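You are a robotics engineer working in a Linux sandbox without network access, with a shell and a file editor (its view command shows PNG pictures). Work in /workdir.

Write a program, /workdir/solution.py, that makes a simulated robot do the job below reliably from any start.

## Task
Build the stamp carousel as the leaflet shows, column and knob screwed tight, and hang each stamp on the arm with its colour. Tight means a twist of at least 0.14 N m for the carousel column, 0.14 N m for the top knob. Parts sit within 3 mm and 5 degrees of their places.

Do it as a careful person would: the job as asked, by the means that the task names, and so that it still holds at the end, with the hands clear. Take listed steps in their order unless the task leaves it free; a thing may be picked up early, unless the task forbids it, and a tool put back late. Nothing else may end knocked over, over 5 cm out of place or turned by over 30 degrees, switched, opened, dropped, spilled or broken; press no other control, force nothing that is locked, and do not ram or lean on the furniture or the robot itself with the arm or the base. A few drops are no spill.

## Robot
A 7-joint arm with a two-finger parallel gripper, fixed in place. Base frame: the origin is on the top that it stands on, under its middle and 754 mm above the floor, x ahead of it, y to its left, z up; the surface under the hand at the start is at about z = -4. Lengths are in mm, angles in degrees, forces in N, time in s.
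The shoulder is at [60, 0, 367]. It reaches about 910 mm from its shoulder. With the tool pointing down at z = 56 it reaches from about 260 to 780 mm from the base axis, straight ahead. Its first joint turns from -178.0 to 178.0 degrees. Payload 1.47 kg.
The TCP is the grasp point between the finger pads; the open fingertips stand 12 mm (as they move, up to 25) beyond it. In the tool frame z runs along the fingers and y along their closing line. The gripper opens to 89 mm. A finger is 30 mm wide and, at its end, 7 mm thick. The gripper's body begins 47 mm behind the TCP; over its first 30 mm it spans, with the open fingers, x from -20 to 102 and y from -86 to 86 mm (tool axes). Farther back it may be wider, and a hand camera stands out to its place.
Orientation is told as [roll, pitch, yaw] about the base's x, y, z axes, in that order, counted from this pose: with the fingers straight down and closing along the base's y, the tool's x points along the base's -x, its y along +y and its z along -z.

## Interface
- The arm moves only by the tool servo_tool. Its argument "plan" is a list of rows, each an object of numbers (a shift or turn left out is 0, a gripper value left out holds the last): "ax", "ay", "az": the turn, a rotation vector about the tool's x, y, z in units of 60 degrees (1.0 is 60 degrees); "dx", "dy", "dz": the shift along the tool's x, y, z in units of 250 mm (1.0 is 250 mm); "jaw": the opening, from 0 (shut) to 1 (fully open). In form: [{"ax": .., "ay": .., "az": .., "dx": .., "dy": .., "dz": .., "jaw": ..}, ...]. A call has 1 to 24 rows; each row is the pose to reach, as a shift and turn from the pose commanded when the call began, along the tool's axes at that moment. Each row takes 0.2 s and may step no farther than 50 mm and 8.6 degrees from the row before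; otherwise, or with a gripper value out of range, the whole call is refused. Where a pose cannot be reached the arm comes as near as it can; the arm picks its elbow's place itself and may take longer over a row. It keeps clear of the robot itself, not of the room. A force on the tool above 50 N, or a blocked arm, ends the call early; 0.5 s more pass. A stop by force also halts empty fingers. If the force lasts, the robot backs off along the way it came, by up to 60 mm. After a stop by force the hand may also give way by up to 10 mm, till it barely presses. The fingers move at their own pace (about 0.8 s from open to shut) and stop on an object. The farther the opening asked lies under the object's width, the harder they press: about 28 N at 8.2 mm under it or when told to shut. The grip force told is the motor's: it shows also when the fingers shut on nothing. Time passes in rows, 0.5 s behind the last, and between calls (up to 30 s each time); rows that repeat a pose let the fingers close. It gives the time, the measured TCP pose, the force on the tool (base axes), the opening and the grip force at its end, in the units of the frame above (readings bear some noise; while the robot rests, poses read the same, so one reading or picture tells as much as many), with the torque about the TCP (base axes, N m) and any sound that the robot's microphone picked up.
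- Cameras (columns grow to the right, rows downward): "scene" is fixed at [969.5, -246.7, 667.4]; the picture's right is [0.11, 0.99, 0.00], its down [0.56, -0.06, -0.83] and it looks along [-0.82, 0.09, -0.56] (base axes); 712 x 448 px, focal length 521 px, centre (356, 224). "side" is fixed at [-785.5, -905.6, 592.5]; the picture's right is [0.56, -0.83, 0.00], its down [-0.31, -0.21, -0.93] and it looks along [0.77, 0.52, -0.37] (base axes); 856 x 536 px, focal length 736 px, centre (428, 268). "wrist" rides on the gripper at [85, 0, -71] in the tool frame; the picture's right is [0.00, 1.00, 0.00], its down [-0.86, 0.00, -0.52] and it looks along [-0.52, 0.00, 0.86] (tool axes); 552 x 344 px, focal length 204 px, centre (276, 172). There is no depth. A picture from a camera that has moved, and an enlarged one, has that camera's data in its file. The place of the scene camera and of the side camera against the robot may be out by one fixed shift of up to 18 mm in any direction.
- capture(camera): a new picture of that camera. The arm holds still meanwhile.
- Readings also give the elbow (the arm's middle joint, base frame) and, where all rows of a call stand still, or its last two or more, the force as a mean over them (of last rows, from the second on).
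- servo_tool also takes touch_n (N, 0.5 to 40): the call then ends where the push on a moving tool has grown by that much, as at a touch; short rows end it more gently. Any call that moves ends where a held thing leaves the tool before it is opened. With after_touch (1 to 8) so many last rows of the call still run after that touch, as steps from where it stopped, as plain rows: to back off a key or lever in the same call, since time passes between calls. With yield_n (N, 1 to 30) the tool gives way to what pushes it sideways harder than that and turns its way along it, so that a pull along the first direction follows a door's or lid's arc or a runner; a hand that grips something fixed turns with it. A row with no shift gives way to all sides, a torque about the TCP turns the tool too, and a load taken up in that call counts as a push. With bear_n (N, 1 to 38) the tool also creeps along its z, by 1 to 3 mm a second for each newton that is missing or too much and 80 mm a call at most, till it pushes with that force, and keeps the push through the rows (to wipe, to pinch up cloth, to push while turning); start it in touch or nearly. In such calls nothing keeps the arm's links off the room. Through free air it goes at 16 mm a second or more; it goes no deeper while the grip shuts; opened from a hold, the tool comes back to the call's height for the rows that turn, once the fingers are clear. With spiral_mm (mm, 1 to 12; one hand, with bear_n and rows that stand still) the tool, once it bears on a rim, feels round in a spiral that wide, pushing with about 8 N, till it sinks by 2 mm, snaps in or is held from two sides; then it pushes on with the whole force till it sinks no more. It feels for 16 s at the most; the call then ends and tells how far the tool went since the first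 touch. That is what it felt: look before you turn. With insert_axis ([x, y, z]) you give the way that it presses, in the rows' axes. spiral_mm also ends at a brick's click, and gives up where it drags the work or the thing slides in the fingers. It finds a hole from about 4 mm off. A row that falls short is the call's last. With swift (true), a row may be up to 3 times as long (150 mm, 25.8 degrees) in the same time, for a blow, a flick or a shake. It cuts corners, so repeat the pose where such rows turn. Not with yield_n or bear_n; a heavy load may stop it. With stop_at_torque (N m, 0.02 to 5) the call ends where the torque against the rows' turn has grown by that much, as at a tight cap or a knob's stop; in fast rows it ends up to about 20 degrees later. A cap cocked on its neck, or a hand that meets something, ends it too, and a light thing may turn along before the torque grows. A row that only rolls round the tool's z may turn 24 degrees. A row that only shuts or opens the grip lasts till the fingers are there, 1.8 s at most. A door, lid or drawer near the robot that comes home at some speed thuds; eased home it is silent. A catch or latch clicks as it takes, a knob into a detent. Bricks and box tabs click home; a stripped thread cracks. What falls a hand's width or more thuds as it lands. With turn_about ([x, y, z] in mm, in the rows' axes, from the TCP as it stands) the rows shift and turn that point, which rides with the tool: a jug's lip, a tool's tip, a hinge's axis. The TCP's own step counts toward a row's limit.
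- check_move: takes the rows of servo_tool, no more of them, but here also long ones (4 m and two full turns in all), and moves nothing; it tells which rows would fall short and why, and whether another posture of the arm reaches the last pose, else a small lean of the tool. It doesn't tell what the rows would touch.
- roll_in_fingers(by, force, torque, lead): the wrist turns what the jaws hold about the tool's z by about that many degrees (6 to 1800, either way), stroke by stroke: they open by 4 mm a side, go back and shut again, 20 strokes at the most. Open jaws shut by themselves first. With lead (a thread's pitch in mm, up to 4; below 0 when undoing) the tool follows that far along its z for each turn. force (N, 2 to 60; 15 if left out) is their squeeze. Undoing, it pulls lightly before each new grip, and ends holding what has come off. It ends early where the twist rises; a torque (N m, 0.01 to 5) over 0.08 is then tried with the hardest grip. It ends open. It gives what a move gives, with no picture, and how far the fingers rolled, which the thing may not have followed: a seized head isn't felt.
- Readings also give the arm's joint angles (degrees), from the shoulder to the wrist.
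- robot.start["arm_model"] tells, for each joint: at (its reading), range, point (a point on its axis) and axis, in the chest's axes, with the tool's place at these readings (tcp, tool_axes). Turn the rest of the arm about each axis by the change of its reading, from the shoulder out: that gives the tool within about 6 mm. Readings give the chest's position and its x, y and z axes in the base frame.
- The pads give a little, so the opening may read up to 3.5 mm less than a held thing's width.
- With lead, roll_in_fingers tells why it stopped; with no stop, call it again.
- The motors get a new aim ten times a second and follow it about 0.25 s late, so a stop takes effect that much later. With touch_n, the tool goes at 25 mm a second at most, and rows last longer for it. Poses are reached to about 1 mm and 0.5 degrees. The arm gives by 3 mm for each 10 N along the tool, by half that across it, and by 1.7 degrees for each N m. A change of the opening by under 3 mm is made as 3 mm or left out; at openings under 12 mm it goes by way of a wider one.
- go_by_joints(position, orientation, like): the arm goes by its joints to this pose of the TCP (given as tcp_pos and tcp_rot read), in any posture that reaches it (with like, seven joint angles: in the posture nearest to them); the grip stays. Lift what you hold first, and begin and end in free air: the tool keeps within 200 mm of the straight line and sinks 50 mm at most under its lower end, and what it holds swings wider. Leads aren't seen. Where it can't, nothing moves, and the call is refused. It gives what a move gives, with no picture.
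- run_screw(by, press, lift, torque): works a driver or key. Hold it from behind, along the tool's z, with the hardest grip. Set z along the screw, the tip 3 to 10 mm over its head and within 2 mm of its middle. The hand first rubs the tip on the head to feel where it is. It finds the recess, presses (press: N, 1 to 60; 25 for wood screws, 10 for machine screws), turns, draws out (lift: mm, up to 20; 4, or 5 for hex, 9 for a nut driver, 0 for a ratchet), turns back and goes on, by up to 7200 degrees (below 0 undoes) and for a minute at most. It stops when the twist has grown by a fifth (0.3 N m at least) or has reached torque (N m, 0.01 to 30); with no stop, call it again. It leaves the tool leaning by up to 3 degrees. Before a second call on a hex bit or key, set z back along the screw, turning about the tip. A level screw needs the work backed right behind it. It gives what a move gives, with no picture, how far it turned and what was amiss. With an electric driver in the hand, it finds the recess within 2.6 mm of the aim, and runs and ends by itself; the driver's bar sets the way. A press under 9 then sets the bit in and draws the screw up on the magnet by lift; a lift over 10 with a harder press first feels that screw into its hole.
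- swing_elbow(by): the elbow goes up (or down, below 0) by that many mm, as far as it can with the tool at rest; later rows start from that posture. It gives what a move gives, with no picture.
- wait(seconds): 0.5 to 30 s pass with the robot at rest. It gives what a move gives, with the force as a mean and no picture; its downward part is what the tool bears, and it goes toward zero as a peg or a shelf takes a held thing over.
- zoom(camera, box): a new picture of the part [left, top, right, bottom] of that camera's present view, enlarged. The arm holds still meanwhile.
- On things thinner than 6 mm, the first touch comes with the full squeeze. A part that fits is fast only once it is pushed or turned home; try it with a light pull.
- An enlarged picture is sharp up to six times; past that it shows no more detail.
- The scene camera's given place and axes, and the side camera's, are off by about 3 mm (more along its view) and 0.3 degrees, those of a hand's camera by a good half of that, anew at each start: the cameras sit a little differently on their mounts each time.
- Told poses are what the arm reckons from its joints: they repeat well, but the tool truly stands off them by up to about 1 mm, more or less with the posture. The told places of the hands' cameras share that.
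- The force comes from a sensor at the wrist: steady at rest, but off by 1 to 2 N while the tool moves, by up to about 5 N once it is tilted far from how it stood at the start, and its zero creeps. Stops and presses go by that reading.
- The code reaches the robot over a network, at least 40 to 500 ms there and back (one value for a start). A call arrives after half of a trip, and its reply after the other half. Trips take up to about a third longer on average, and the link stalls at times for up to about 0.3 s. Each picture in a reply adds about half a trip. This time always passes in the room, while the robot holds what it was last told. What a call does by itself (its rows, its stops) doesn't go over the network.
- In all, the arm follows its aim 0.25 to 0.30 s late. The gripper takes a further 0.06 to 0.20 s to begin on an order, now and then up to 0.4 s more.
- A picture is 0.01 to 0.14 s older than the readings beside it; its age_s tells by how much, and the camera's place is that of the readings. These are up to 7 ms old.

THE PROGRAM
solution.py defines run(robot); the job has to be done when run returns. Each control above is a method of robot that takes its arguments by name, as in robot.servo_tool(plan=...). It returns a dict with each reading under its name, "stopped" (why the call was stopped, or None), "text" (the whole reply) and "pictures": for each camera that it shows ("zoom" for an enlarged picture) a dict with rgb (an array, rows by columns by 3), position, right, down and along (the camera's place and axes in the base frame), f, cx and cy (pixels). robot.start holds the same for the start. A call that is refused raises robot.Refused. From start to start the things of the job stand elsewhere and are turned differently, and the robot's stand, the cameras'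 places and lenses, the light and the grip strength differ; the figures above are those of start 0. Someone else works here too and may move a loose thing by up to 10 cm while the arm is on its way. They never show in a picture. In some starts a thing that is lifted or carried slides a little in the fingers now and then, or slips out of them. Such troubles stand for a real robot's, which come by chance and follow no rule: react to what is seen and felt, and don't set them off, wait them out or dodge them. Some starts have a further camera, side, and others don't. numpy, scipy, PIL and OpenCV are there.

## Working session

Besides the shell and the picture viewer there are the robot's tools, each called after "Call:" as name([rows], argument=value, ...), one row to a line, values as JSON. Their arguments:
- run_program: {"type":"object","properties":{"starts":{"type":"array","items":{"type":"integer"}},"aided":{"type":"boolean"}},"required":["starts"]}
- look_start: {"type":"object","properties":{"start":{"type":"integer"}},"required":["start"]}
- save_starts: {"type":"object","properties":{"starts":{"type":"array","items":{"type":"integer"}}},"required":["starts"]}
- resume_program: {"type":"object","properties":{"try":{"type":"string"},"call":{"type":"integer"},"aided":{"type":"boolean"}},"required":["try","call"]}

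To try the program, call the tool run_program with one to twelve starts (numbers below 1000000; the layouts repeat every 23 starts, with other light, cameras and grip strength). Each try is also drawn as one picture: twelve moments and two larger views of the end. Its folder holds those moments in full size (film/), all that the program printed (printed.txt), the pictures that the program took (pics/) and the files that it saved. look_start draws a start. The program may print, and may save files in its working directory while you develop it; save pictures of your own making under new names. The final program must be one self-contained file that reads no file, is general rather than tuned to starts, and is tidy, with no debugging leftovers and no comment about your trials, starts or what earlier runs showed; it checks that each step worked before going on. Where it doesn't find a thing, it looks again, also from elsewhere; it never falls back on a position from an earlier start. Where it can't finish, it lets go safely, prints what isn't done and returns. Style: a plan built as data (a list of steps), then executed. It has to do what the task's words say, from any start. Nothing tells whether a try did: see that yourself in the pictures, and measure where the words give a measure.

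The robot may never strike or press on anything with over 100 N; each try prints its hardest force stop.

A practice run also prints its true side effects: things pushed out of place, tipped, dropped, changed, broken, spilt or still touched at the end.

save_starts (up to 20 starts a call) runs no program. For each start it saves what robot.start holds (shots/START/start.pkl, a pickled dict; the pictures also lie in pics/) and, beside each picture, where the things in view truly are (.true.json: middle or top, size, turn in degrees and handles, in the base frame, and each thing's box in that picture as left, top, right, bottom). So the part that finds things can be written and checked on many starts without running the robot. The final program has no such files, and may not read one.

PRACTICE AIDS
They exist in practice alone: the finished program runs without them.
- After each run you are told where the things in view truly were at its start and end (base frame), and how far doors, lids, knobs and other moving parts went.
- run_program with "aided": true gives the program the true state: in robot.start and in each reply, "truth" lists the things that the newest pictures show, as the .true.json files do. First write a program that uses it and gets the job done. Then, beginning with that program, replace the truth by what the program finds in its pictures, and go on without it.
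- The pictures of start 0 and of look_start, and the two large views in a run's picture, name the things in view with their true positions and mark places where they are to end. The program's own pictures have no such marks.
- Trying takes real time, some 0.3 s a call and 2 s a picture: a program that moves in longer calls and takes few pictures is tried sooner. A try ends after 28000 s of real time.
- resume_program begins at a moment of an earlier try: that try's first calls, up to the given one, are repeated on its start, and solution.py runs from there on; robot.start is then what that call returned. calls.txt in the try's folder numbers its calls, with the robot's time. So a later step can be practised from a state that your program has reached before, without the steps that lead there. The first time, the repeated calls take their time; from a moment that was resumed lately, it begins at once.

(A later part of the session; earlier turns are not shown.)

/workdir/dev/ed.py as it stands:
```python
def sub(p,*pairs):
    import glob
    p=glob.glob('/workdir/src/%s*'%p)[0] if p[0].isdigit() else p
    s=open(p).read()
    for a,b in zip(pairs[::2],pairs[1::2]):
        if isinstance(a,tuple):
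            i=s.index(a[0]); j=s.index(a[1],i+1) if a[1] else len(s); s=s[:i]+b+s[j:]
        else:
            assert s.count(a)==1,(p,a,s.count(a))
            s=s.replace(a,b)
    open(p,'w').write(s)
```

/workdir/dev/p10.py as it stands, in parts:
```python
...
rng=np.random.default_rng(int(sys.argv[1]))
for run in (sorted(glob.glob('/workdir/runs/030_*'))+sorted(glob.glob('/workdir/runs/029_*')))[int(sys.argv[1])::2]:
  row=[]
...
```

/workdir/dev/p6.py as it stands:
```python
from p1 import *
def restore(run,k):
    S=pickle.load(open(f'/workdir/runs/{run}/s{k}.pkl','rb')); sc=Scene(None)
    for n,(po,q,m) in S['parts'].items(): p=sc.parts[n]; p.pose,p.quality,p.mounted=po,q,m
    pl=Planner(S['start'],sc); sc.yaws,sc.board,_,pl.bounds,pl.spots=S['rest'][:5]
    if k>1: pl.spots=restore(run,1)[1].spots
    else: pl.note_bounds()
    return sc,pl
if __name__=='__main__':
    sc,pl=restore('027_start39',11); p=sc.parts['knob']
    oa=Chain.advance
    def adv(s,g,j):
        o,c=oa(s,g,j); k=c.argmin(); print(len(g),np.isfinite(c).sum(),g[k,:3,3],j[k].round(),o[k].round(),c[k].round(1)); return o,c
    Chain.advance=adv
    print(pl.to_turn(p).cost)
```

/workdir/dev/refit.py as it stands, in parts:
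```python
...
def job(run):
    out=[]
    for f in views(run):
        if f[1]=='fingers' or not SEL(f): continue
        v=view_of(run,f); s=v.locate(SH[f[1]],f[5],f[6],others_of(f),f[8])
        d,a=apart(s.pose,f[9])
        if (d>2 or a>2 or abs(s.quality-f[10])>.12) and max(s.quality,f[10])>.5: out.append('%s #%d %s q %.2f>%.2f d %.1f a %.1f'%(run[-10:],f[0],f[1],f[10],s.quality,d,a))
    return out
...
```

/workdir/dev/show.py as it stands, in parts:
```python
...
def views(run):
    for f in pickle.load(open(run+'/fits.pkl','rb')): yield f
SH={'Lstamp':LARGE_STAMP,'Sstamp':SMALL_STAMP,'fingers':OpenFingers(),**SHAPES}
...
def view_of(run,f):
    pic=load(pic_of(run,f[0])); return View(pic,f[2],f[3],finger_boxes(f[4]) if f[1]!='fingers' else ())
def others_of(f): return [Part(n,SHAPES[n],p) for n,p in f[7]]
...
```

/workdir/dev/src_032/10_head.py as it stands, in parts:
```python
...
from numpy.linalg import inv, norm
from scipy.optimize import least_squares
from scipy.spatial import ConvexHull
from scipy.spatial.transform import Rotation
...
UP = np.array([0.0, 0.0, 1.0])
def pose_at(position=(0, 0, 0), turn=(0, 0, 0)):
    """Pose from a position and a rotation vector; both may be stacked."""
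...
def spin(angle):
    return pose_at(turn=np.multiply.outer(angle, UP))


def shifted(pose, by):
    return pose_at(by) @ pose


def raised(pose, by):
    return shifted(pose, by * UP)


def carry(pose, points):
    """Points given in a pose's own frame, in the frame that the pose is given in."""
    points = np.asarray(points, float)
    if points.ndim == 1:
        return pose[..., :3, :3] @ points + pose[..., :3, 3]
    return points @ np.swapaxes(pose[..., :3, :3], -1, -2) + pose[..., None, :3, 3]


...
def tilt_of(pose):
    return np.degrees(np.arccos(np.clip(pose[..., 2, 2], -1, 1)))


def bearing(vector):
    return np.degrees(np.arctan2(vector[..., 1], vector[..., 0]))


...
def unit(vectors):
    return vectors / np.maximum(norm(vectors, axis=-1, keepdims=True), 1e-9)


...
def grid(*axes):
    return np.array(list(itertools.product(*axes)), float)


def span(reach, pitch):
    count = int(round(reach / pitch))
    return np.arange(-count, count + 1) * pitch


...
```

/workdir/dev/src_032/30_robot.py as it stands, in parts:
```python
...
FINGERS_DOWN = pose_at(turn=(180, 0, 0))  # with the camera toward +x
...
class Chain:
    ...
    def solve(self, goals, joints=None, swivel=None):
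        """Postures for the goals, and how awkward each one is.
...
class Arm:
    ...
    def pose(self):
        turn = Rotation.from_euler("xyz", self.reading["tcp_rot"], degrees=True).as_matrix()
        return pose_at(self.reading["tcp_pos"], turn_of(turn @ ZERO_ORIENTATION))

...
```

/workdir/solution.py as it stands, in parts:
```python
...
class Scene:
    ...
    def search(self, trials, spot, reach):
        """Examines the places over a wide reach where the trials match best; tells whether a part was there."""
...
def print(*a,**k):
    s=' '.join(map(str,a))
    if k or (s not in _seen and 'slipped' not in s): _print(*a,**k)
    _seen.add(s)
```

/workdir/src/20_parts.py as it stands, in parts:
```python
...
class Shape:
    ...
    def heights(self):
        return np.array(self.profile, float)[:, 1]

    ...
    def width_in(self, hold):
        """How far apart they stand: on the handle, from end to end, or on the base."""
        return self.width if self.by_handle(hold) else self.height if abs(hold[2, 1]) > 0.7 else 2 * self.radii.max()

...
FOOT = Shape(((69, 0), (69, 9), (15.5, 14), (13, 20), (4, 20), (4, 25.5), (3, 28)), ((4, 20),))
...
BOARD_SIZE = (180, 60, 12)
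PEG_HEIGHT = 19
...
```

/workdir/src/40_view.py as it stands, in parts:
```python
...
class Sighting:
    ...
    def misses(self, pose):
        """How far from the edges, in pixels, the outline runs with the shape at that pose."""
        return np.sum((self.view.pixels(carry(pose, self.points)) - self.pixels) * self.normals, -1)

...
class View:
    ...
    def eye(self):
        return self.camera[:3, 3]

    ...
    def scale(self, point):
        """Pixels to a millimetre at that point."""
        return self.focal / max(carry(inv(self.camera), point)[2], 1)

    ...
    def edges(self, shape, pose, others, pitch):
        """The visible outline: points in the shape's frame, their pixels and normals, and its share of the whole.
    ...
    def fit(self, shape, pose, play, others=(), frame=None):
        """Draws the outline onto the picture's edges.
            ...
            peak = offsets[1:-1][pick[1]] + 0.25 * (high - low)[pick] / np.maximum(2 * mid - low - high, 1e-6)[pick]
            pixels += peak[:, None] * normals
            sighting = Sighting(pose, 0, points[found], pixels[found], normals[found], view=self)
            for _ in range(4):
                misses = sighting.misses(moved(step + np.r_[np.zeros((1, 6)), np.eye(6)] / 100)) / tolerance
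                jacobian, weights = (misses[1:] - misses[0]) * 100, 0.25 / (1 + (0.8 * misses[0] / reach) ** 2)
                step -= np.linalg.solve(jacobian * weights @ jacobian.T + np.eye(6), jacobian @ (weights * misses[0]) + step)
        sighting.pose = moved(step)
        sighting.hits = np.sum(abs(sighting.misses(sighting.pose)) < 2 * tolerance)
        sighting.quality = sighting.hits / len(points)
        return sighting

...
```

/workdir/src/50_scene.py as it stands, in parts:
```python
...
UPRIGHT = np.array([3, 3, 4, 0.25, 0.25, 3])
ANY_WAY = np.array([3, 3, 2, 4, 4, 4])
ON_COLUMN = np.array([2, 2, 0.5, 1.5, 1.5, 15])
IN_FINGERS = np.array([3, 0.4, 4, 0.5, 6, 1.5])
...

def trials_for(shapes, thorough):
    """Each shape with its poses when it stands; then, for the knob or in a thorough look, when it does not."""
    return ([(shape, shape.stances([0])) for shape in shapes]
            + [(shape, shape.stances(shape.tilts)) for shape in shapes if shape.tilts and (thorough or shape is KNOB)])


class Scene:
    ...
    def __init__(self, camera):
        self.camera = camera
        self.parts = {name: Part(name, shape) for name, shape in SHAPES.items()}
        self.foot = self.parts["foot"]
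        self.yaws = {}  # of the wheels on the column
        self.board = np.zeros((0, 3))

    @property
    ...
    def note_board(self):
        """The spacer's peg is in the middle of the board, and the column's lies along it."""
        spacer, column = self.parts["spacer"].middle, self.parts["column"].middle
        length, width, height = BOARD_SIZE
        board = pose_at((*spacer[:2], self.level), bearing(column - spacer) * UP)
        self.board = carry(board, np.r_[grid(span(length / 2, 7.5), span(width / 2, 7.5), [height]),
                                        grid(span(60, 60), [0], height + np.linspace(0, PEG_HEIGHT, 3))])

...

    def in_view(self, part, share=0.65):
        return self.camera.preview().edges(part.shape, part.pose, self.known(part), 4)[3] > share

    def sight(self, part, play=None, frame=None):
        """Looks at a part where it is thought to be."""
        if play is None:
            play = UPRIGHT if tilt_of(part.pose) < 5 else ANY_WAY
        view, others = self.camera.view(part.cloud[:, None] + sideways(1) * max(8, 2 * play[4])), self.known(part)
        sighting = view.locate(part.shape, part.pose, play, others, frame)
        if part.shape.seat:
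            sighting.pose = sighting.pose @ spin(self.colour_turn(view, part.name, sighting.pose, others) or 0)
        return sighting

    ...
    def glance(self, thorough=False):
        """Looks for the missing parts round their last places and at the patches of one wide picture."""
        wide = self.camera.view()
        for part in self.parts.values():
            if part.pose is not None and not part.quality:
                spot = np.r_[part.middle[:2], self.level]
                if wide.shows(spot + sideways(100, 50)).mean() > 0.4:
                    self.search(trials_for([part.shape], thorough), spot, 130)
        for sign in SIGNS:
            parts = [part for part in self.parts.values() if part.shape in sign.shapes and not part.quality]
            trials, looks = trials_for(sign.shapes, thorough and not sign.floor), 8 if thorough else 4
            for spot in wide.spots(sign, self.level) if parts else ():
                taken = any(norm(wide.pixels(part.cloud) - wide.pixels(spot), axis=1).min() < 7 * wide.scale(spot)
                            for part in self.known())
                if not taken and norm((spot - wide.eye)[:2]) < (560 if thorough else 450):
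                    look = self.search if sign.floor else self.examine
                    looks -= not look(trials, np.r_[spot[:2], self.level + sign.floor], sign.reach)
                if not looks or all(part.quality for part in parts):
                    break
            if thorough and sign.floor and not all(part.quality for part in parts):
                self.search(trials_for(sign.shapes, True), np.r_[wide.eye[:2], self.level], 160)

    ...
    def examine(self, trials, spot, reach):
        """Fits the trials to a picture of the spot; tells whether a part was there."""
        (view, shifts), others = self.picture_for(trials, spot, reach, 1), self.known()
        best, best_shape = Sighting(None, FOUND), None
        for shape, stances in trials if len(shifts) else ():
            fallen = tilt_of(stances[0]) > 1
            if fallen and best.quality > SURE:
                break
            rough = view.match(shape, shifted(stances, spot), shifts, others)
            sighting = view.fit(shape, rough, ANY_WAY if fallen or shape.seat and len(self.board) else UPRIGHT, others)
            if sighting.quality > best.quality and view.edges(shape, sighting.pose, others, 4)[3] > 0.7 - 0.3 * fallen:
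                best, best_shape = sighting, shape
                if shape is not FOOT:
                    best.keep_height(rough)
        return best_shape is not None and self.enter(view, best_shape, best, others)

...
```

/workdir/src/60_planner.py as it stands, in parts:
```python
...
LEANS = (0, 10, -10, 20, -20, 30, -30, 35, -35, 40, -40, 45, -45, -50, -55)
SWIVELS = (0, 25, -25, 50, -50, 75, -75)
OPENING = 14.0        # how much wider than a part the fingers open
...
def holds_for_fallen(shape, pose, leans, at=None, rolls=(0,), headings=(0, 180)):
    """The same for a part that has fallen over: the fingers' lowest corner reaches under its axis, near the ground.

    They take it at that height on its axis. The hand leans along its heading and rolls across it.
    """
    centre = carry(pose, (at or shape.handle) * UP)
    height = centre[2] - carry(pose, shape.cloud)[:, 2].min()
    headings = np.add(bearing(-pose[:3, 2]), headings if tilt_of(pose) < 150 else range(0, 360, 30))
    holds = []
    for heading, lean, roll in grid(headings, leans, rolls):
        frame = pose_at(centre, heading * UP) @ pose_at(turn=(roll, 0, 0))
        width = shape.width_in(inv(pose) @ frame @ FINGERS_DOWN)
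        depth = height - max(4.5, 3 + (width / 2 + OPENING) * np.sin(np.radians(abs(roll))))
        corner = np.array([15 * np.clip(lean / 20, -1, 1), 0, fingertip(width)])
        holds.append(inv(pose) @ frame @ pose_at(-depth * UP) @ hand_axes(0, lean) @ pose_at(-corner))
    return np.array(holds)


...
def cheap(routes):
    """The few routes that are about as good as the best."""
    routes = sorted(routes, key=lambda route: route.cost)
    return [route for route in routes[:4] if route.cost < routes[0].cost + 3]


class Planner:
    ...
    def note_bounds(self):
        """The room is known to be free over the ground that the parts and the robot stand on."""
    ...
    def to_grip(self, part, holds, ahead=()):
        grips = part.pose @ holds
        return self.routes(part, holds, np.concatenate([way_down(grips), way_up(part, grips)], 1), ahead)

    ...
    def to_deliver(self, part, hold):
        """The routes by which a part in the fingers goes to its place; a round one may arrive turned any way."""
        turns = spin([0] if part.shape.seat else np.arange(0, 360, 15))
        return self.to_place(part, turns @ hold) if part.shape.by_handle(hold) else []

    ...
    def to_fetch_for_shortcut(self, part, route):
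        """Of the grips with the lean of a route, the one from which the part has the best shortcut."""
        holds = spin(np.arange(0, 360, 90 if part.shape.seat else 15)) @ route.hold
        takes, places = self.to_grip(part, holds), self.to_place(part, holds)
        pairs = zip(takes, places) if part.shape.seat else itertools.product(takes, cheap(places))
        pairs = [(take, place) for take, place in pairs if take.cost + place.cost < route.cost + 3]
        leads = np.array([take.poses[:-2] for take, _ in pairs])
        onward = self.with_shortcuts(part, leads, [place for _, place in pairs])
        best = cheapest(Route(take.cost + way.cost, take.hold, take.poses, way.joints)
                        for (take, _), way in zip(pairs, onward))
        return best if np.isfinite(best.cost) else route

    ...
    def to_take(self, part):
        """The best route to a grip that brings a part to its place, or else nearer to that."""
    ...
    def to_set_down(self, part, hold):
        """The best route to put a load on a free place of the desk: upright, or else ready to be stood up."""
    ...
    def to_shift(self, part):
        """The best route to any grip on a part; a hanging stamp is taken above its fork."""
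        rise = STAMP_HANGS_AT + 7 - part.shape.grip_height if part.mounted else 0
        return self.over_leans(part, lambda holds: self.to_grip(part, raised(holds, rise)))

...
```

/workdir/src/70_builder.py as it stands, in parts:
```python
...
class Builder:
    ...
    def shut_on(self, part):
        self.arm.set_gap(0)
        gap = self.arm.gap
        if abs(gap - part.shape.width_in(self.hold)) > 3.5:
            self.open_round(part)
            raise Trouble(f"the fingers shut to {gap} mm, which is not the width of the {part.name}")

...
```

```bash
cd /workdir && cat > ll <<'E'
#!/bin/bash
# ll RUN PATTERN count [width] [filter-out regex]
sed -n "/$2/,\$p" runs/$1/log.txt | grep -v -E "${5:-^$}" | head -${3:-40} | sed -E 's/  */ /g; s/, /,/g; s/\[ /[/g; s/^ *[0-9]* //; s/servo t [0-9.]* //; s/ t [0-9.]+ / /; s/stopped in row/row/; s/the force on the tool changed.*/touch/; s/Tz [-0-9.]* //; s/ \[(-?[0-9]+,){6}-?[0-9]+\]//; s/([0-9]{2})\.[0-9]([], ])/\1\2/g; s/.touch_n.: /t/' | cut -c1-${4:-125}
E
chmod +x ll; ./ll 033_start144 "INJECT blue" 48; echo; ./ll 033_start139 "INJECT spacer" 22
```

```text
INJECT blue stamp [245.13 -283.01 119.23]
#358 [246,-283,155] F [-0.88,0.37,-0.69] gap 0.0 
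TROUBLE the blue stamp slipped out of the fingers
STEP hang blue stamp
#359 [234,-416,375] F [-1.1,0.3,-0.7] gap 0.0 
#360 [234,-416,375] F [-1.31,0.29,-0.6] gap 88 
#361 go_by [268,-317,439] F [-0.7,0.1,0.0] gap 88 
examine Lstamp [155. -311. -8.] 16
fit #364 Lstamp q 0.35 [157 -311 -9.3] tilt 0.0 yaw 0.0 E [-10 -1.2 21] tt 91
examine Lstamp [167. -338. -8.] 32
fit #365 Lstamp q 0.32 [156 -311 -9.1] tilt 0.0 yaw -0.0 E [-11 -1.7 21] tt 91
fit #365 Sstamp q 0.30 [156 -310 -10] tilt 0.0 yaw 0.0 E [-11 -0.8 20] tt 91
examine Lstamp [149. -308. -8.] 32
fit #366 Lstamp q 0.28 [153 -312. -8.4] tilt 0.1 yaw -0.0 E [-14 -2. 22] tt 91
fit #366 Sstamp q 0.29 [156 -310 -11] tilt 0.0 yaw 0.0 E [-11 -0.5 19. ] tt 91
examine Lstamp [197. -335. -8.] 32
fit #367 Lstamp q 0.20 [178 -308 -8.3] tilt 0.0 yaw -0.0 E [10 1.2 22] tt 91
fit #367 Sstamp q 0.39 [173 -343 -11] tilt 0.1 yaw 0.0 E [-14 -5.5 15] tt 98
#368 go_by [372,-216,440] F [-0.7,-0.3,0.2] gap 88 
examine Lstamp [165. -301. -8.] 16
fit #371 Lstamp q 0.20 [165 -298 -8.4] tilt 0.0 yaw 0.0 E [-2.3 11 22] tt 91
examine Lstamp [185. -341. -8.] 16
fit #372 Lstamp q 0.89 [218 -337 10] tilt 97 yaw -173 E [-2.2 -2.8 -1.4] tt 98
ENTER True ['blue stamp','orange stamp']
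route blue stamp cost 37 lean 82 [-73. -18. 0. 130. -0. 69. -80.]
#373 go_by [168,-363,361] F [-1.1,0.7,-0.6] gap 88 
fit #374 Lstamp q 0.91 [217 -335 8.9] tilt 96 yaw -173 E [-3.6 -0.8 -2. ] tt 98
fit #375 Sstamp q 0.25 [210 -329 -8. ] tilt 0.4 yaw -0.5 E [22 8.7 18] tt 98
examine Sstamp [153. -310. -8.] 16
fit #378 Sstamp q 0.35 [141 -304 -8.9] tilt 0.0 yaw 0.0 E [-26 5.4 21] tt 91
examine Lstamp [148. -311. -8.] 32
fit #379 Lstamp q 0.22 [151 -311 -9.2] tilt 0.1 yaw 0.0 E [-16 -1.4 21] tt 91
fit #379 Sstamp q 0.28 [152 -310 -9.6] tilt 0.1 yaw 0.0 E [-15 -0.1 20] tt 91
route blue stamp cost 25 lean 83 [-73. -18. 0. 130. -0. 69. -80.]
#380 go_by [167,-364,361] F [-1.0,1.0,-0.4] gap 88 
fit #381 Lstamp q 0.88 [217 -334 9. ] tilt 97 yaw -173 E [-3.5 -0.6 -2.2] tt 98
#383 [167,-364,361] F [-0.98,0.96,-0.41] gap 36 
#384 [161,-342,81] F [-0.8,0.5,-0.5] gap 36 {t8} 
fit #385 Lstamp q 0.94 [220 -333 9.3] tilt 97 yaw -173 E [-0.6 0.5 -2.1] tt 98
#386 [162,-341,28] F [-0.9,0.5,-0.6] gap 36 {t6} STOP row 14: touch
TROUBLE row 14: touch
STEP hang blue stamp
route blue stamp cost 25 lean 37 [-49. -5. 1. 124. -35. 91. -46.]
#387 [167,-363,362] F [-1.2,0.5,-0.6] gap 36 
#388 [168,-363,362] F [-1.04,0.43,-0.24] gap 88 
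#389 go_by [170,-339,354] F [-1.4,0.7,-0.3] gap 88 
#391 [170,-339,354] F [-1.12,0.7,-0.37] gap 37 
#392 [170,-338,83] F [-1.2,0.7,-0.1] gap 37 {t8} 

INJECT spacer [275.46 125.84 106.83]
#511 [275,125,145] F [0.46,0.19,-0.04] gap 0.0 
TROUBLE the spacer slipped out of the fingers
STEP slide on spacer
#512 [349,247,389] F [0.2,0.2,-0.1] gap 0.0 
#513 [349,246,389] F [0.21,0.26,-0.22] gap 88 
#514 go_by [362,220,432] F [0.3,-0.1,-0.1] gap 88 
#515 go_by [388,191,440] F [0.3,0.3,0.1] gap 88 
examine spacer [331. 202. -1.] 16
fit #518 spacer q 0.17 [347 199 -0.4] tilt 0.1 yaw -0.0 E [19 -27 19] tt 104
examine spacer [368. 269. 11.] 16
fit #520 spacer q 0.32 [367 270 11. ] tilt 0.1 yaw 0.0 E [39 43 31. ] tt 104
examine spacer [237. 229. 11.] 16
fit #522 spacer q 0.21 [237. 225 11] tilt 0.1 yaw 0.0 E [-91. -1. 31] tt 104
#523 go_by [291,301,440] F [0.4,0.1,0.3] gap 88 
examine spacer [321. 212. -1.] 16
fit #526 spacer q 0.37 [322 214 -1. ] tilt 0.1 yaw 0.0 E [-5.6 -12 19. ] tt 104
examine spacer [327. 224. -1.] 16
fit #527 spacer q 0.85 [333 260 8.2] tilt 90 yaw -102 E [-1.8 -1.2 -7.9] tt 104
ENTER True ['spacer']
route spacer cost inf
TROUBLE there is no free way within the arm's reach
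```

```bash
cd /workdir && ./ll 033_start144 "#392 " 9; echo; ./ll 033_start151 "INJECT spacer" 60 115 "examine|q 0.[0-4]|go_by|Sstamp|Lstamp"; cd dev; python show.py 033_start144 363 372 385 033_start139 527
```

```text
#392 [170,-338,83] F [-1.2,0.7,-0.1] gap 37 {t8} 
fit #393 Lstamp q 0.96 [219 -334 10] tilt 97 yaw -173 E [-1.7 -0.6 -1.4] tt 98
#394 [168,-340,23] F [-1.5,0.5,0.0] gap 37 {t6} 
fit #395 Lstamp q 0.82 [218 -334 9.4] tilt 91 yaw -163 E [-2.4 -0.4 1.9] tt 98
#396 [168,-340,23] F [-1.48,0.56,-0.01] gap 22 
#397 [168,-340,47] F [-1.2,0.3,-0.4] gap 22 
SETDOWN
route blue stamp cost inf
TROUBLE there is no free way within the arm's reach

INJECT spacer [262.37 -114.36 177.13]
#422 [262,-114,215] F [0.03,0.19,0.26] gap 0.0 
TROUBLE the spacer slipped out of the fingers
STEP slide on spacer
#423 [392,185,386] F [0.0,0.0,0.2] gap 0.0 
#424 [392,185,386] F [0.0,0.09,0.27] gap 88 
fit #436 spacer q 0.83 [252 -91 10] tilt 96 yaw -179 E [-1.2 -2.3 -0.2] tt 90
ENTER True ['spacer']
route spacer cost 25 lean 48 [-19. -11. 0. 123. -10. 102. -17.]
fit #438 spacer q 0.88 [254 -91 14] tilt 95 yaw 179 E [0.4 -1.6 4.7] tt 90
#440 [302,-128,365] F [0.39,0.22,0.12] gap 32 
#441 [198,-92,90] F [0.4,0.4,0.2] gap 32 {t8} 
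fit #442 spacer q 0.91 [253 -89 8.6] tilt 92 yaw -178 E [-0.2 -0.4 1.2] tt 90
#443 [200,-89,29] F [0.2,0.6,-0.2] gap 32 {t6} 
fit #444 spacer q 0.90 [248 -89 6.1] tilt 90 yaw -178 E [-5.4 -0.5 -0.2] tt 90
#445 [200,-88,30] F [0.39,0.2,0.21] gap 18 
#446 [199,-88,54] F [0.2,0.4,-0.4] gap 18 
SETDOWN
route spacer cost 3.2 lean 48 [-89. 17. 3. 94. 31. 97. 47.]
#447 [303,-129,365] F [0.0,0.5,-0.7] gap 18 
fit #451 spacer q 0.96 [184 -468 355] tilt 101 yaw 46 E [1.9 2.5 6.2] tt 88
HOLD 5 spacer [-4.94 -0.06 1.05] turn [-1.9 11.54 0.42] q 0.96 E [1.9 2.5 6.2] tt 88
#452 [222,-466,88] F [0.3,0.0,0.1] gap 18 
fit #453 spacer q 0.86 [187 -502 78] tilt 101 yaw 46 E [1.4 1.7 6.1] tt 87
HOLD spacer [1.59 -0.67 -1.25] turn [0. -0.19 -0.06] q 0.86 E [1.4 1.7 6.1] tt 87
#454 [223,-465,41] F [-0.1,0.0,0.0] gap 18 {t3} 
#455 [223,-466,28] F [0.1,0.0,0.4] gap 18 {t3} STOP row 9: touch
#456 [223,-466,28] F [-0.12,0.16,0.34] gap 32 
#457 [223,-465,93] F [-0.2,0.1,0.2] gap 32 
TROUBLE the spacer cannot go to its place as it was held
STEP slide on spacer
route spacer cost 18 lean -49 [-108. 16. 27. 93. 17. 91. 52.]
#458 [219,-433,364] F [-0.3,0.0,0.2] gap 32 
#459 [218,-434,364] F [-0.21,0.01,0.24] gap 88 
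fit #461 small wheel q 0.95 [342 -390 -7.3] tilt 0.1 yaw -99 E [0.8 2.6 -5.3] tt 0 ty -100.0
#463 [194,-456,372] F [-0.15,0.03,0.18] gap 31 
#464 [199,-491,90] F [0.0,0.1,0.7] gap 31 
fit #465 spacer q 0.77 [238 -452 4.9] tilt 89 yaw -141 E [-0.8 0.3 -0.6] tt 90
#466 [194,-494,26] F [-0.6,0.3,2.0] gap 31 {t6} STOP row 15: touch
TROUBLE row 15: touch
STEP slide on spacer
route spacer cost 17 lean 46 [-2. -3. -48. 120. -52. 69. 109.]
#467 [194,-456,371] F [-0.2,0.5,-0.1] gap 31 
#468 [194,-457,371] F [-0.16,-0.05,0.4] gap 88 
fit #471 spacer q 0.90 [183 -502 4. ] tilt 86 yaw 48 E [-3.4 -0.2 0.2] tt 90
fit #472 small wheel q 0.92 [339 -393. -6.2] tilt 0.1 yaw -100 E [-2.7 0.1 -4.2] tt 0 ty -100.0
#478 [233,-457,376] F [-0.24,0.62,0.1] gap 31 
#479 [233,-456,88] F [-0.1,0.7,0.1] gap 31 
fit #480 spacer q 0.83 [184 -502 4. ] tilt 84 yaw 48 E [-2.3 -0.2 1.3] tt 90
#481 [229,-460,33] F [0.0,0.6,0.2] gap 31 {t6} 
fit #482 spacer q 0.85 [184 -503 2.5] tilt 83 yaw 48 E [-2.5 -0.8 0.5] tt 90
#483 [229,-461,37] F [-0.04,0.86,4.14] gap 15 
#484 [229,-460,58] F [0.2,0.7,-0.3] gap 15 
carry cost 7.5 h 21
#486 [265,-316,226] F [0.2,-0.2,-0.1] gap 15 
fit #489 spacer q 0.90 [244 -325 157] tilt 27 yaw -28 E [-0.2 -1.5 -1.9] tt 34
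HOLD 5 spacer [-1.32 -0.46 2.08] turn [0.03 -4.85 -0.11] q 0.90 E [-0.2 -1.5 -1.9] tt 34
#490 [282,-245,294] F [0.1,0.2,0.0] gap 15 
fit #491 spacer q 0.93 [257 -228. 229] tilt 4.0 yaw -0.3 E [0.5 -0.3 -2.2] tt 4
HOLD spacer [-0.13 0.15 -0.14] turn [-0.15 0.84 0.14] q 0.93 E [0.5 -0.3 -2.2] tt 4
```

View /workdir/dev/a.png

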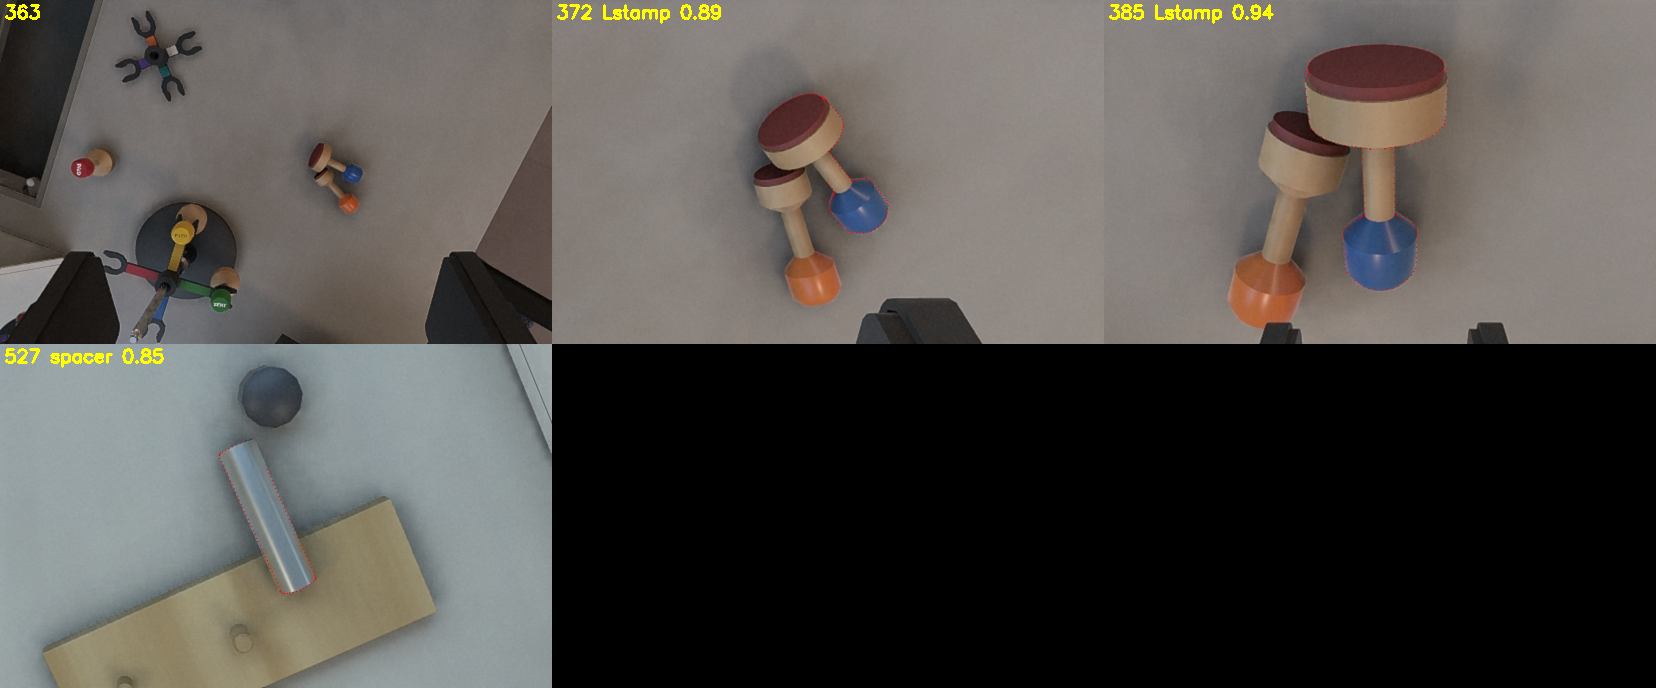

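```bash
cd /workdir && ./ll 033_start151 "#492 " 22 150 "examine|go_by|Sstamp|Lstamp"; grep -n -E "route spacer|TROUBLE" runs/033_start151/log.txt | sed -n '9,24p' | sed 's/  */ /g' | cut -c1-100; grep -h -i "knob" runs/02[23]_*/printed.txt runs/026_*/printed.txt | head -12 | cut -c1-140
```

```text
#492 [284,-247,294] F [-0.1,0.4,0.3] gap 15 
#493 [284,-247,284] F [0.3,-0.2,0.8] gap 14 {t4} STOP row 12: touch
#494 [282,-247,281] F [0.6,-0.12,4.47] gap 0.0 {'bear_n': 5} STOP row 2: the held thing left the tool; the commanded pose is now the measured one {'th
FEEL row 2: the held thing left the tool; the commanded pose is now the measured one [-2.7,-0.1,-2.5]
#495 [283,-248,229] F [0.8,-0.4,0.8] gap 0.0 {t6} STOP row 16: touch
TROUBLE the spacer slipped out of the fingers
STEP slide on spacer
fit #496 spacer q 0.24 [253 -237 123] tilt 0.0 yaw 0.1 E [146 -124 153] tt 90
#497 [281,-245,377] F [0.4,0.0,0.1] gap 0.0 
#498 [281,-245,377] F [0.4,-0.07,0.22] gap 88 
fit #500 spacer q 0.00 [262 -231 114] tilt 0.0 yaw 0.0 E [155 -118 144] tt 90
fit #503 spacer q 0.00 [262 -231 114] tilt 0.0 yaw 0.0 E [155 -118 144] tt 90
fit #506 spacer q 0.37 [260 -230. 110. ] tilt 0.1 yaw 0.0 E [153 -117. 140. ] tt 90
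fit #509 spacer q 0.41 [261 -229 110] tilt 0.1 yaw 0.0 E [154 -116 140] tt 90
fit #511 spacer q 0.18 [263 -229 113] tilt 0.1 yaw 0.0 E [156 -116 143] tt 90
TROUBLE the spacer does not show in its place
STEP slide on spacer
fit #515 spacer q 0.29 [344 -344 -2.1] tilt 0.1 yaw -0.0 E [237 -231 27] tt 90
fit #519 spacer q 0.14 [313 -214 -3.3] tilt 0.0 yaw 0.0 E [206 -101 26] tt 90
fit #520 spacer q 0.42 [171 -295 4.7] tilt 89 yaw 142 E [36 -161 -1. ] tt 90
fit #522 spacer q 0.13 [236 80 9.5] tilt 0.0 yaw 0.0 E [129 193 39] tt 90
fit #524 spacer q 0.32 [492. -98 -3.3] tilt 0.1 yaw 0.0 E [384 14 26] tt 90
576: 599 route spacer cost 18.3 lean -49 [-108. 16. 27. 93. 17. 91. 52.]
585: 611 TROUBLE stopped in row 15: the force on the tool changed by as much as was asked; the comma
587: 613 route spacer cost 17.9 lean 46 [ -2. -3. -48. 120. -52. 69. 109.]
618: 652 TROUBLE the spacer slipped out of the fingers
636: 664 TROUBLE the spacer does not show in its place
677: 722 route spacer cost 36.1 lean 44 [-95. 28. 83. 123. 5. 11. -44.]
864: 938 route spacer cost 49.6 lean 44 [-72. 29. 66. 113. -4. 9. -31.]
1045:1151 route spacer cost 47.1 lean 41 [-72. 31. 66. 114. 11. 4. -46.]
1228:1381 route spacer cost 48.8 lean 44 [-72. 30. 66. 113. -4. 10. -32.]
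1238:1394 TROUBLE things keep changing places
1411:1564 route spacer cost 26.8 lean -54 [-38. -11. -4. 133. 34. 33. 121.]
1416:1578 TROUBLE the spacer is not where it was
1584:1745 route spacer cost 27.6 lean -55 [-63. -12. 20. 132. 41. 36. 117.]
1589:1758 TROUBLE the spacer is not where it was
1606:1776 route spacer cost 22.6 lean -45 [-51. 15. 2. 95. 33. 100. 47.]
1611:1784 TROUBLE the spacer is not where it was
```

```bash
cd /workdir && sed -n '674,682p;1409,1416p' runs/033_start151/log.txt | sed 's/  */ /g' | cut -c1-130; python3 - <<'E'
import re
for l in open('/workdir/runs/033_start151/log.txt'):
    m=re.search(r'#(\d+) (\w+) t ([\d.]+) \[(.*?)\] F \[(.*?)\]',l)
    if m:
        p=eval(m[4]); f=eval(m[5])
        if p[0]>300 and p[1]>-200 and p[2]<330 or 'carousel is not' in l: print(re.sub(' +',' ',l)[:150].strip())
E
cat dev/drop.py | head -40; grep -l "drop\|DROP" runs/02*/solution.py | head
```

```text
 707 examine spacer [ 676. -140. -3.] 16
 709 fit #542 spacer q 0.80 [ 655.1 -146.3 2.3] tilt 85.7 yaw 24.9 E [582.8 -23.9 -1. ] tt 90
 709 ENTER True ['spacer']
 722 route spacer cost 36.1 lean 44 [-95. 28. 83. 123. 5. 11. -44.]
 728 #543 go_by t 851.7 [426.3, -348.9, 378.1] F [-0.2, 0.1, 0.4] Tz 0.01 gap 88.8 [-92, -11, 45, 122, 14, 48, -31] 
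 728 #543 go_by_joints REFUSED it found no way there; nothing moved {'position': [657.0, -147.0, 378.0], 'orientation': [0.0, 50.0
 729 #544 go_by t 853.1 [555.8, -267.2, 378.6] F [-0.3, 0.1, 0.7] Tz 0.02 gap 88.8 [-95, 1, 63, 117, 19, 40, -43] 
 730 #545 go_by t 855.5 [656.3, -146.7, 378.0] F [-0.5, 0.0, 0.4] Tz 0.03 gap 88.8 [-95, 29, 83, 123, 5, 11, -44] 
 732 fit #546 spacer q 0.08 [ 730.4 -133.8 13.6] tilt 89.1 yaw -161.5 E [589. -31.1 8.2] tt 90
1558 fit #1267 spacer q 0.70 [ 455.6 -305.7 -0.6] tilt 90.7 yaw -9.3 E [ 384.2 -197.9 -7. ] tt 90
1558 CONFIRMED 0.78
1564 route spacer cost 26.8 lean -54 [-38. -11. -4. 133. 34. 33. 121.]
1569 #1268 go_by t 1494.5 [463.5, -311.0, 372.5] F [-0.5, 0.2, 1.2] Tz 0.01 gap 88.8 [-38, -11, -4, 133, 34, 33, 121] 
1570 #1270 servo t 1496.2 [463.5, -310.8, 372.4] F [-0.49, 0.26, 1.1] Tz 0.01 gap 31.2 [-38, -11, -4, 133, 34, 33, 121] 
1576 #1271 servo t 1508.2 [464.1, -310.8, 91.0] F [-0.7, 0.2, 1.3] Tz 0.03 gap 31.2 [-35, 28, -3, 127, 110, 19, 45] {'touch_n': 8}
1578 fit #1272 spacer q 0.40 [ 525.8 -312.6 -1.5] tilt 91.6 yaw 172.9 E [ 383.3 -194.1 -8.5] tt 90
1578 TROUBLE the spacer is not where it was

def _run(robot):
    b=Builder(robot); b.survey()
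    hs=[20,85,40,160,20,85,40,160]
    rng=np.random.default_rng(int(abs(robot.start['tcp_pos'][0])*10))
    rng.shuffle(hs)
    for name,h in zip(FORKS,hs):
        part=b.scene.parts[name]
        try:
            b.reach([part],lambda:b.planner.to_shift(part)); b.grip(part)
            p0=part.middle.copy()
            b.way_out=list(b.route.poses[-2:])
            b.move([raised(b.arm.aim,h)],pace=10)
            b.move([b.arm.aim@pose_at(turn=(0,rng.uniform(-8,8),0))])
            T0=[t for t in robot.capture(camera='scene')['truth'] if 'stamp' in t['name']]
            b.load=None
            b.arm.set_gap(37); robot.wait(seconds=4)
            T=[t for t in robot.capture(camera='scene')['truth'] if 'stamp' in t['name']]
            ch=[t for t in T if all(norm(np.subtract(t['centre'],u['centre']))>3 for u in T0)]
            print('DROP',FORKS[name][0][:5],h,[(int(norm((t['centre']-p0)[:2])),int(t['centre'][2]),t['tilt']) for t in ch])
            part.quality=0
        except Trouble as e: print(name,e)
    b.leave()
runs/026_start0/solution.py
runs/026_start1/solution.py
runs/026_start3/solution.py
runs/026_start6/solution.py
runs/028_start33/solution.py
runs/028_start39/solution.py
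runs/028_start46/solution.py
runs/028_start48/solution.py
runs/028_start53/solution.py
runs/028_start57/solution.py
```

```bash
cd /workdir && ./ll 033_start141 "INJECT" 400 115 "examine|go_by|Sstamp|Lstamp|small" | grep "fit" | sort -k6 -r | head -5; cd dev; cat > h3.py <<'E'
from show import *
import collections
M=collections.defaultdict(list)
for run in sorted(glob.glob('/workdir/runs/03[0123]_*')):
    for f in views(run):
        held=np.array_equal(f[6],IN_FINGERS)
        if f[10]>0.6 and (tilt_of(f[9])>60 or f[1] in('spacer','column')) and f[1]!='fingers':
            v=view_of(run,f); s=v.fit(SH[f[1]],f[9],f[6]*.1,others_of(f),f[8])
            if s.view is None: continue
            n=v.edges(SH[f[1]],s.pose,others_of(f),2)[2]; tol=np.hypot(.5,.25*v.scale(carry(s.pose,SH[f[1]].middle))); h=s.normals[abs(s.misses(s.pose))<2*tol]
            b=np.linalg.eigvals(np.linalg.solve(n.T@n,h.T@h)).real.min()
            M[f[1],'held' if held else 'lying' if tilt_of(f[9])>60 else 'up'].append((b,f[10],run[-3:],f[0]))
for k,v in M.items():
    v.sort(); print(k,len(v),' '.join('%.2f/%.2f:%s#%d'%x for x in v[:(24 if k==('spacer','lying') else 5)]),'med %.2f'%v[len(v)//2][0])
E
python h3.py; cd ..; python3 - <<'E'
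import re,glob,collections
import numpy as np
G=collections.defaultdict(list)
for f in glob.glob('/workdir/runs/0[23][0189]_*/log.txt'):
    prev=''
    for l in open(f):
        if 'STEP' in l: n=l.split()[-1]
        if 'carry cost' in l and 'gap' in prev: G[n].append(float(re.search(r'gap ([\d.]+)',prev)[1]))
        prev=l
for n,v in G.items(): print(n,len(v),np.sort(v)[[0,1,2,3,len(v)//2,-2,-1]])
E
```

```text
fit #183 large wheel q 0.91 [218 -158 1.7] tilt 1.4 yaw 50 E [-3.2 0.3 -12] tt 0 ty -39.0
fit #365 large wheel q 0.90 [217 -159 2.2] tilt 1.2 yaw 50 E [-4.3 -0.3 -11] tt 0 ty -39.0
fit #296 large wheel q 0.89 [220 -153 1.9] tilt 0.1 yaw 51 E [-1.9 5.3 -12] tt 0 ty -39.0
fit #208 large wheel q 0.88 [228 -153 1.6] tilt 0.7 yaw 50 E [6. 5.5 -12] tt 0 ty -39.0
fit #232 large wheel q 0.88 [217 -161 1.2] tilt 1.2 yaw 50 E [-4.6 -2.5 -12] tt 0 ty -39.0
('column', 'up') 268 0.12/0.67:148#373 0.17/0.61:138#80 0.46/0.63:104#31 0.49/0.63:138#39 0.50/0.61:113#40 med 0.76
('spacer', 'up') 167 0.09/0.61:117#422 0.10/0.72:148#691 0.20/0.71:148#704 0.29/0.62:117#418 0.31/0.60:120#459 med 0.77
('column', 'held') 27 0.52/0.66:120#67 0.63/0.70:148#113 0.71/0.76:130#84 0.72/0.75:130#80 0.74/0.78:107#76 med 0.79
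('spacer', 'held') 16 0.47/0.86:151#453 0.50/0.70:148#490 0.67/0.72:109#320 0.68/0.75:112#361 0.69/0.77:130#420 med 0.72
('Lstamp', 'lying') 45 0.55/0.62:148#414 0.59/0.73:130#314 0.62/0.71:148#335 0.64/0.79:130#320 0.67/0.76:130#307 med 0.85
('spacer', 'lying') 39 0.03/0.67:151#1307 0.05/0.65:151#1393 0.05/0.71:151#1445 0.08/0.80:151#542 0.09/0.82:151#727 0.10/0.82:151#908 0.10/0.68:151#1258 0.11/0.83:151#1091 0.19/0.79:117#422 0.24/0.74:148#612 0.25/0.71:151#1420 0.30/0.63:151#699 0.31/0.70:151#1267 0.37/0.72:151#1429 0.41/0.64:151#886 0.42/0.76:117#371 0.44/0.62:120#355 0.45/0.86:117#353 0.45/0.69:117#351 0.49/0.73:117#360 0.56/0.62:151#1447 0.57/0.64:151#945 0.57/0.75:130#56 0.58/0.79:117#375 med 0.49
('Sstamp', 'lying') 9 0.44/0.65:148#684 0.54/0.67:148#409 0.77/0.81:119#285 0.80/0.83:119#553 0.84/0.90:119#610 med 0.84
('column', 'lying') 5 0.14/0.64:138#59 0.26/0.60:148#372 0.39/0.60:148#487 0.45/0.67:148#388 0.49/0.67:148#676 med 0.39
('Lstamp', 'held') 4 0.83/0.87:139#365 0.86/0.92:139#367 0.93/0.94:144#276 0.96/0.98:144#278 med 0.93
column 35 [ 9.5  9.7  9.9  9.9 10.  10.  10.1]
wheel 53 [22.7 22.7 22.7 22.7 22.8 24.1 24.1]
stamp 196 [22.3 22.3 22.3 22.3 22.8 22.9 22.9]
spacer 28 [17.1 17.1 17.2 17.2 17.6 18.1 18.1]
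knob 22 [27.1 27.1 27.5 27.5 27.6 28.  28.1]
```

```bash
cd /workdir/dev && python - <<'E'
from ed import sub
sub('40','''        sighting.hits = np.sum(abs(sighting.misses(sighting.pose)) < 2 * tolerance)
        sighting.quality = sighting.hits / len(points)
''','''        shown = sighting.normals[abs(sighting.misses(sighting.pose)) < 2 * tolerance]
        worst_direction = eigvalsh(shown.T @ shown + np.eye(2), normals.T @ normals + np.eye(2))[0]
        sighting.hits, sighting.quality = len(shown), min(len(shown) / len(points), worst_direction + 0.25)
''')
sub('10','from scipy.optimize import least_squares\n','from scipy.linalg import eigvalsh\n')
sub('50','ANY_WAY = ','LYING = np.array([3, 3, 2, 1.2, 1.2, 4])\nANY_WAY = ',
'play = UPRIGHT if tilt_of(part.pose) < 5 else ANY_WAY','play = play_for(part.pose)',
'ANY_WAY if fallen or shape.seat and len(self.board) else UPRIGHT','ANY_WAY if shape.seat and len(self.board) else play_for(rough)',
'def trials_for(','''def play_for(pose):
    return UPRIGHT if tilt_of(pose) < 5 else ANY_WAY if tilt_of(pose) < 60 else LYING


def trials_for(''',
'        self.board = np.zeros((0, 3))\n','        self.board_pose, self.board = None, np.zeros((0, 3))\n',
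('        board = pose_at((*spacer','    def in_view'),'''        top, pegs = grid(span(length / 2, 7.5), span(width / 2, 7.5), [0]), grid(span(60, 60), [0], span(1, 1) + 1)
        self.board_pose = pose_at((*spacer[:2], self.level + height), bearing(column - spacer) * UP)
        self.board = carry(self.board_pose, np.r_[top, pegs * (1, 1, PEG_HEIGHT / 2)])

    def ground(self, points):
        """The height of the desk, the board or the foot under the points."""
        if self.board_pose is None or not self.foot.quality:
            return np.full(points.shape[:-1], self.level)
        on_board = np.all(2 * abs(carry(inv(self.board_pose), points))[..., :2] < BOARD_SIZE[:2], axis=-1)
        radii = norm((points - self.foot.middle)[..., :2], axis=-1)
        on_foot = np.interp(radii, FOOT.radii[[2, 1]], FOOT.heights[[2, 1]], right=0)
        return self.level + np.maximum(on_board * BOARD_SIZE[2], on_foot)

    def settle(self, part):
        """Slides a loose part along the line of sight, and tips a lying one, until it rests on the ground."""
        if part is self.foot or part.mounted or self.board_pose is None:
            return
        ray, across = part.middle - part.seen_from, unit(np.cross(UP, part.pose[:3, 2]))
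        tips = np.outer(span(18 * (60 < tilt_of(part.pose) < 120), 1), across)
        poses = pose_at(part.middle, tips) @ pose_at(-part.middle) @ part.pose
        poses = shifted(poses[:, None], np.outer(span(24, 0.5), ray / ray[2])).reshape(-1, 4, 4)
        cloud = part.shape.cloud
        sunk = (self.ground(carry(poses, cloud * UP)) - carry(poses, cloud)[..., 2]).max(1)
        part.pose = poses[np.argmin(carry(poses, part.shape.middle)[:, 2] + 10 * np.maximum(sunk, 0))]

''',
'self.search(trials_for([part.shape], thorough), spot, 130)','self.search(trials_for([part.shape], self.board_pose is not None), spot, 130)',
'''> 21]
''','''> 21]
        shifts[:, 2] = np.maximum(self.ground(spot + shifts) - spot[2], 0)
''')
sub('60','''    centre = carry(pose, (at or shape.handle) * UP)
    height = centre[2] - carry(pose, shape.cloud)[:, 2].min()
''','''    at = at or shape.handle
    centre = carry(pose, at * UP)
    height = min(centre[2] - carry(pose, shape.cloud)[:, 2].min(), np.interp(at, shape.heights, shape.radii) + 1)
''')
sub('70','if abs(gap - part.shape.width_in(self.hold)) > 3.5:','if not -2.3 < gap - part.shape.width_in(self.hold) < 3.5:')
E
cat > h4.py <<'E'
from show import *
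n=0
for run in sorted(glob.glob('/workdir/runs/030_*'))[int(sys.argv[1])::2]:
    for f in views(run):
        if f[10]>0.5:
            v=view_of(run,f); s=v.fit(SH[f[1]],f[9],f[6]*.1,others_of(f),f[8]); n+=1
            if s.view is None: continue
            q=s.hits/len(v.edges(SH[f[1]],s.pose,others_of(f),2)[2])
            if s.quality<q-0.04: print(run[-3:],f[0],f[1],'%.2f>%.2f'%(q,s.quality),'z%.0f t%.0f'%(f[2][2,3],tilt_of(f[9])),end='; ')
print(n)
E
python h4.py 0 > a.txt & python h4.py 1; wait; cat a.txt
cat > q2.py <<'E'
from p6 import *
from show import views
for run,k,n,call in (('033_start139',8,'spacer',527),('033_start144',6,'blue stamp',385),('033_start141',3,'large wheel',183)):
    sc,pl=restore(run,k); p=sc.parts[n]; f=max((f for f in views('/workdir/runs/'+run) if f[0]==call),key=lambda f:f[10])
    p.pose=f[9]; p.seen_from=(f[2]@f[3])[:3,3]; sc.settle(p); print(p.middle,tilt_of(p.pose))
    r=pl.to_take(p); print(r.cost)
    if r.cost<999 and not p.shape.seat: print(tilt_of(r.hold@FINGERS_DOWN),len(cheap(pl.to_deliver(p,r.hold))),pl.to_set_down(p,r.hold).cost)
E
python - <<'E'
from ed import sub
sub('/workdir/dev/p6.py',"if k>1: pl.spots=restore(run,1)[1].spots","if k>1: s1,p1=restore(run,1); pl.spots=p1.spots; sc.board_pose=s1.board_pose","else: pl.note_bounds()","else: pl.note_bounds(); sc.note_board()")
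E
python q2.py
```

```text
115 39 knob 0.57>0.53 z440 t91; 119 43 column 0.59>0.37 z440 t93; 119 48 column 0.50>0.34 z440 t2; 119 53 column 0.52>0.47 z440 t91; 1067
117 20 Sstamp 0.73>0.68 z440 t0; 117 353 spacer 0.82>0.72 z440 t91; 117 371 spacer 0.75>0.69 z440 t91; 117 382 spacer 0.58>0.49 z440 t1; 117 383 spacer 0.55>0.44 z440 t3; 117 418 spacer 0.63>0.56 z440 t1; 117 422 spacer 0.61>0.36 z440 t0; 117 422 spacer 0.79>0.48 z440 t91; 120 351 spacer 0.52>0.36 z440 t89; 120 412 spacer 0.55>0.40 z440 t89; 120 440 spacer 0.50>0.36 z440 t90; 120 441 spacer 0.59>0.48 z440 t90; 120 442 spacer 0.53>0.48 z440 t89; 120 454 spacer 0.50>0.29 z440 t0; 120 470 spacer 0.56>0.40 z440 t89; 120 484 spacer 0.51>0.30 z440 t0; 120 502 spacer 0.53>0.33 z440 t90; 120 513 spacer 0.51>0.30 z440 t0; 120 529 spacer 0.55>0.41 z440 t89; 120 541 spacer 0.51>0.30 z440 t0; 120 587 spacer 0.57>0.45 z440 t89; 120 588 spacer 0.51>0.35 z440 t2; 120 588 spacer 0.55>0.41 z440 t89; 938
[326.22 227.47  15.55] 77.17450843765539
34.81644406601877
32.174508437655355 4 0.6234124355426773
[ 187.99 -337.51    6.43] 97.56719142868253
37.397510219397105
97.56719142868253 0 0.23662090335854138
[ 223.85 -158.52   23.23] 1.4017540890546436
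inf
```

```bash
cd /workdir/dev && python - <<'E'
from ed import sub
sub('60',"self.to_grip(part, raised(holds, rise)))","self.to_grip(part, raised(ALL_ROUND @ holds[0], rise)))",
"spin([0] if part.shape.seat else np.arange(0, 360, 15))","ALL_ROUND[:1] if part.shape.seat else ALL_ROUND",
"spin(np.arange(0, 360, 90 if part.shape.seat else 15)) @ route.hold","ALL_ROUND[::6 if part.shape.seat else 1] @ route.hold",
"SWIVELS = ","ALL_ROUND = spin(np.arange(0, 360, 15))\nSWIVELS = ")
E
cat >> q2.py <<'E'
    if 'blue' in n:
        for lean in (35,45,55):
            h=holds_for_fallen(p.shape,p.pose,[lean])[0]; print(lean,tilt_of(h@FINGERS_DOWN),pl.to_set_down(p,h).cost,(spin(-bearing(h[:3,2]))@h)[:3,2],(p.pose@h)[:3,2],(p.pose@h)[2,3],sc.level)
E
python q2.py | tail -5
```

```text
35 132.56719142868255 1.2415494833092753 [ 0.74 -0.    0.68] [-0.57 -0.07 -0.82] 25.09320088247941 -8.321539196913315
45 142.56719142868258 inf [ 0.61 -0.    0.79] [-0.7  -0.08 -0.71] 24.315984445837188 -8.321539196913315
55 152.56719142868258 inf [ 0.46 -0.    0.89] [-0.81 -0.09 -0.57] 22.683383889111433 -8.321539196913315
[ 223.85 -158.52   23.23] 1.4017540890546436
8.545176645497461
```

```bash
cd /workdir/dev && sed -i 's/(35,45,55)/(-35,-45,-55)/; s/\[lean\])\[0\]/[lean])[1]/' q2.py && python q2.py | tail -5 | head -3; cd ..; grep -c "SETDOWN" runs/033_start144/log.txt; grep -A1 SETDOWN runs/033_start144/log.txt | grep route | head -4
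```

```text
-35 132.56719142868255 1.0213081028603663 [ 0.74 -0.    0.68] [-0.57 -0.07 -0.82] 25.09320088247941 -8.321539196913315
-45 142.56719142868258 3.6066422789768557 [ 0.61 -0.    0.79] [-0.7  -0.08 -0.71] 24.315984445837188 -8.321539196913315
-55 152.56719142868258 6.64102217191664 [ 0.46 -0.    0.89] [-0.81 -0.09 -0.57] 22.683383889111433 -8.321539196913315
35
 372   route yellow stamp cost 0.2 lean -83 [-41. -14.  -0. 126.   1.  69.  36.]
 546   route blue stamp cost inf
 550   route blue stamp cost inf
 554   route blue stamp cost inf
```

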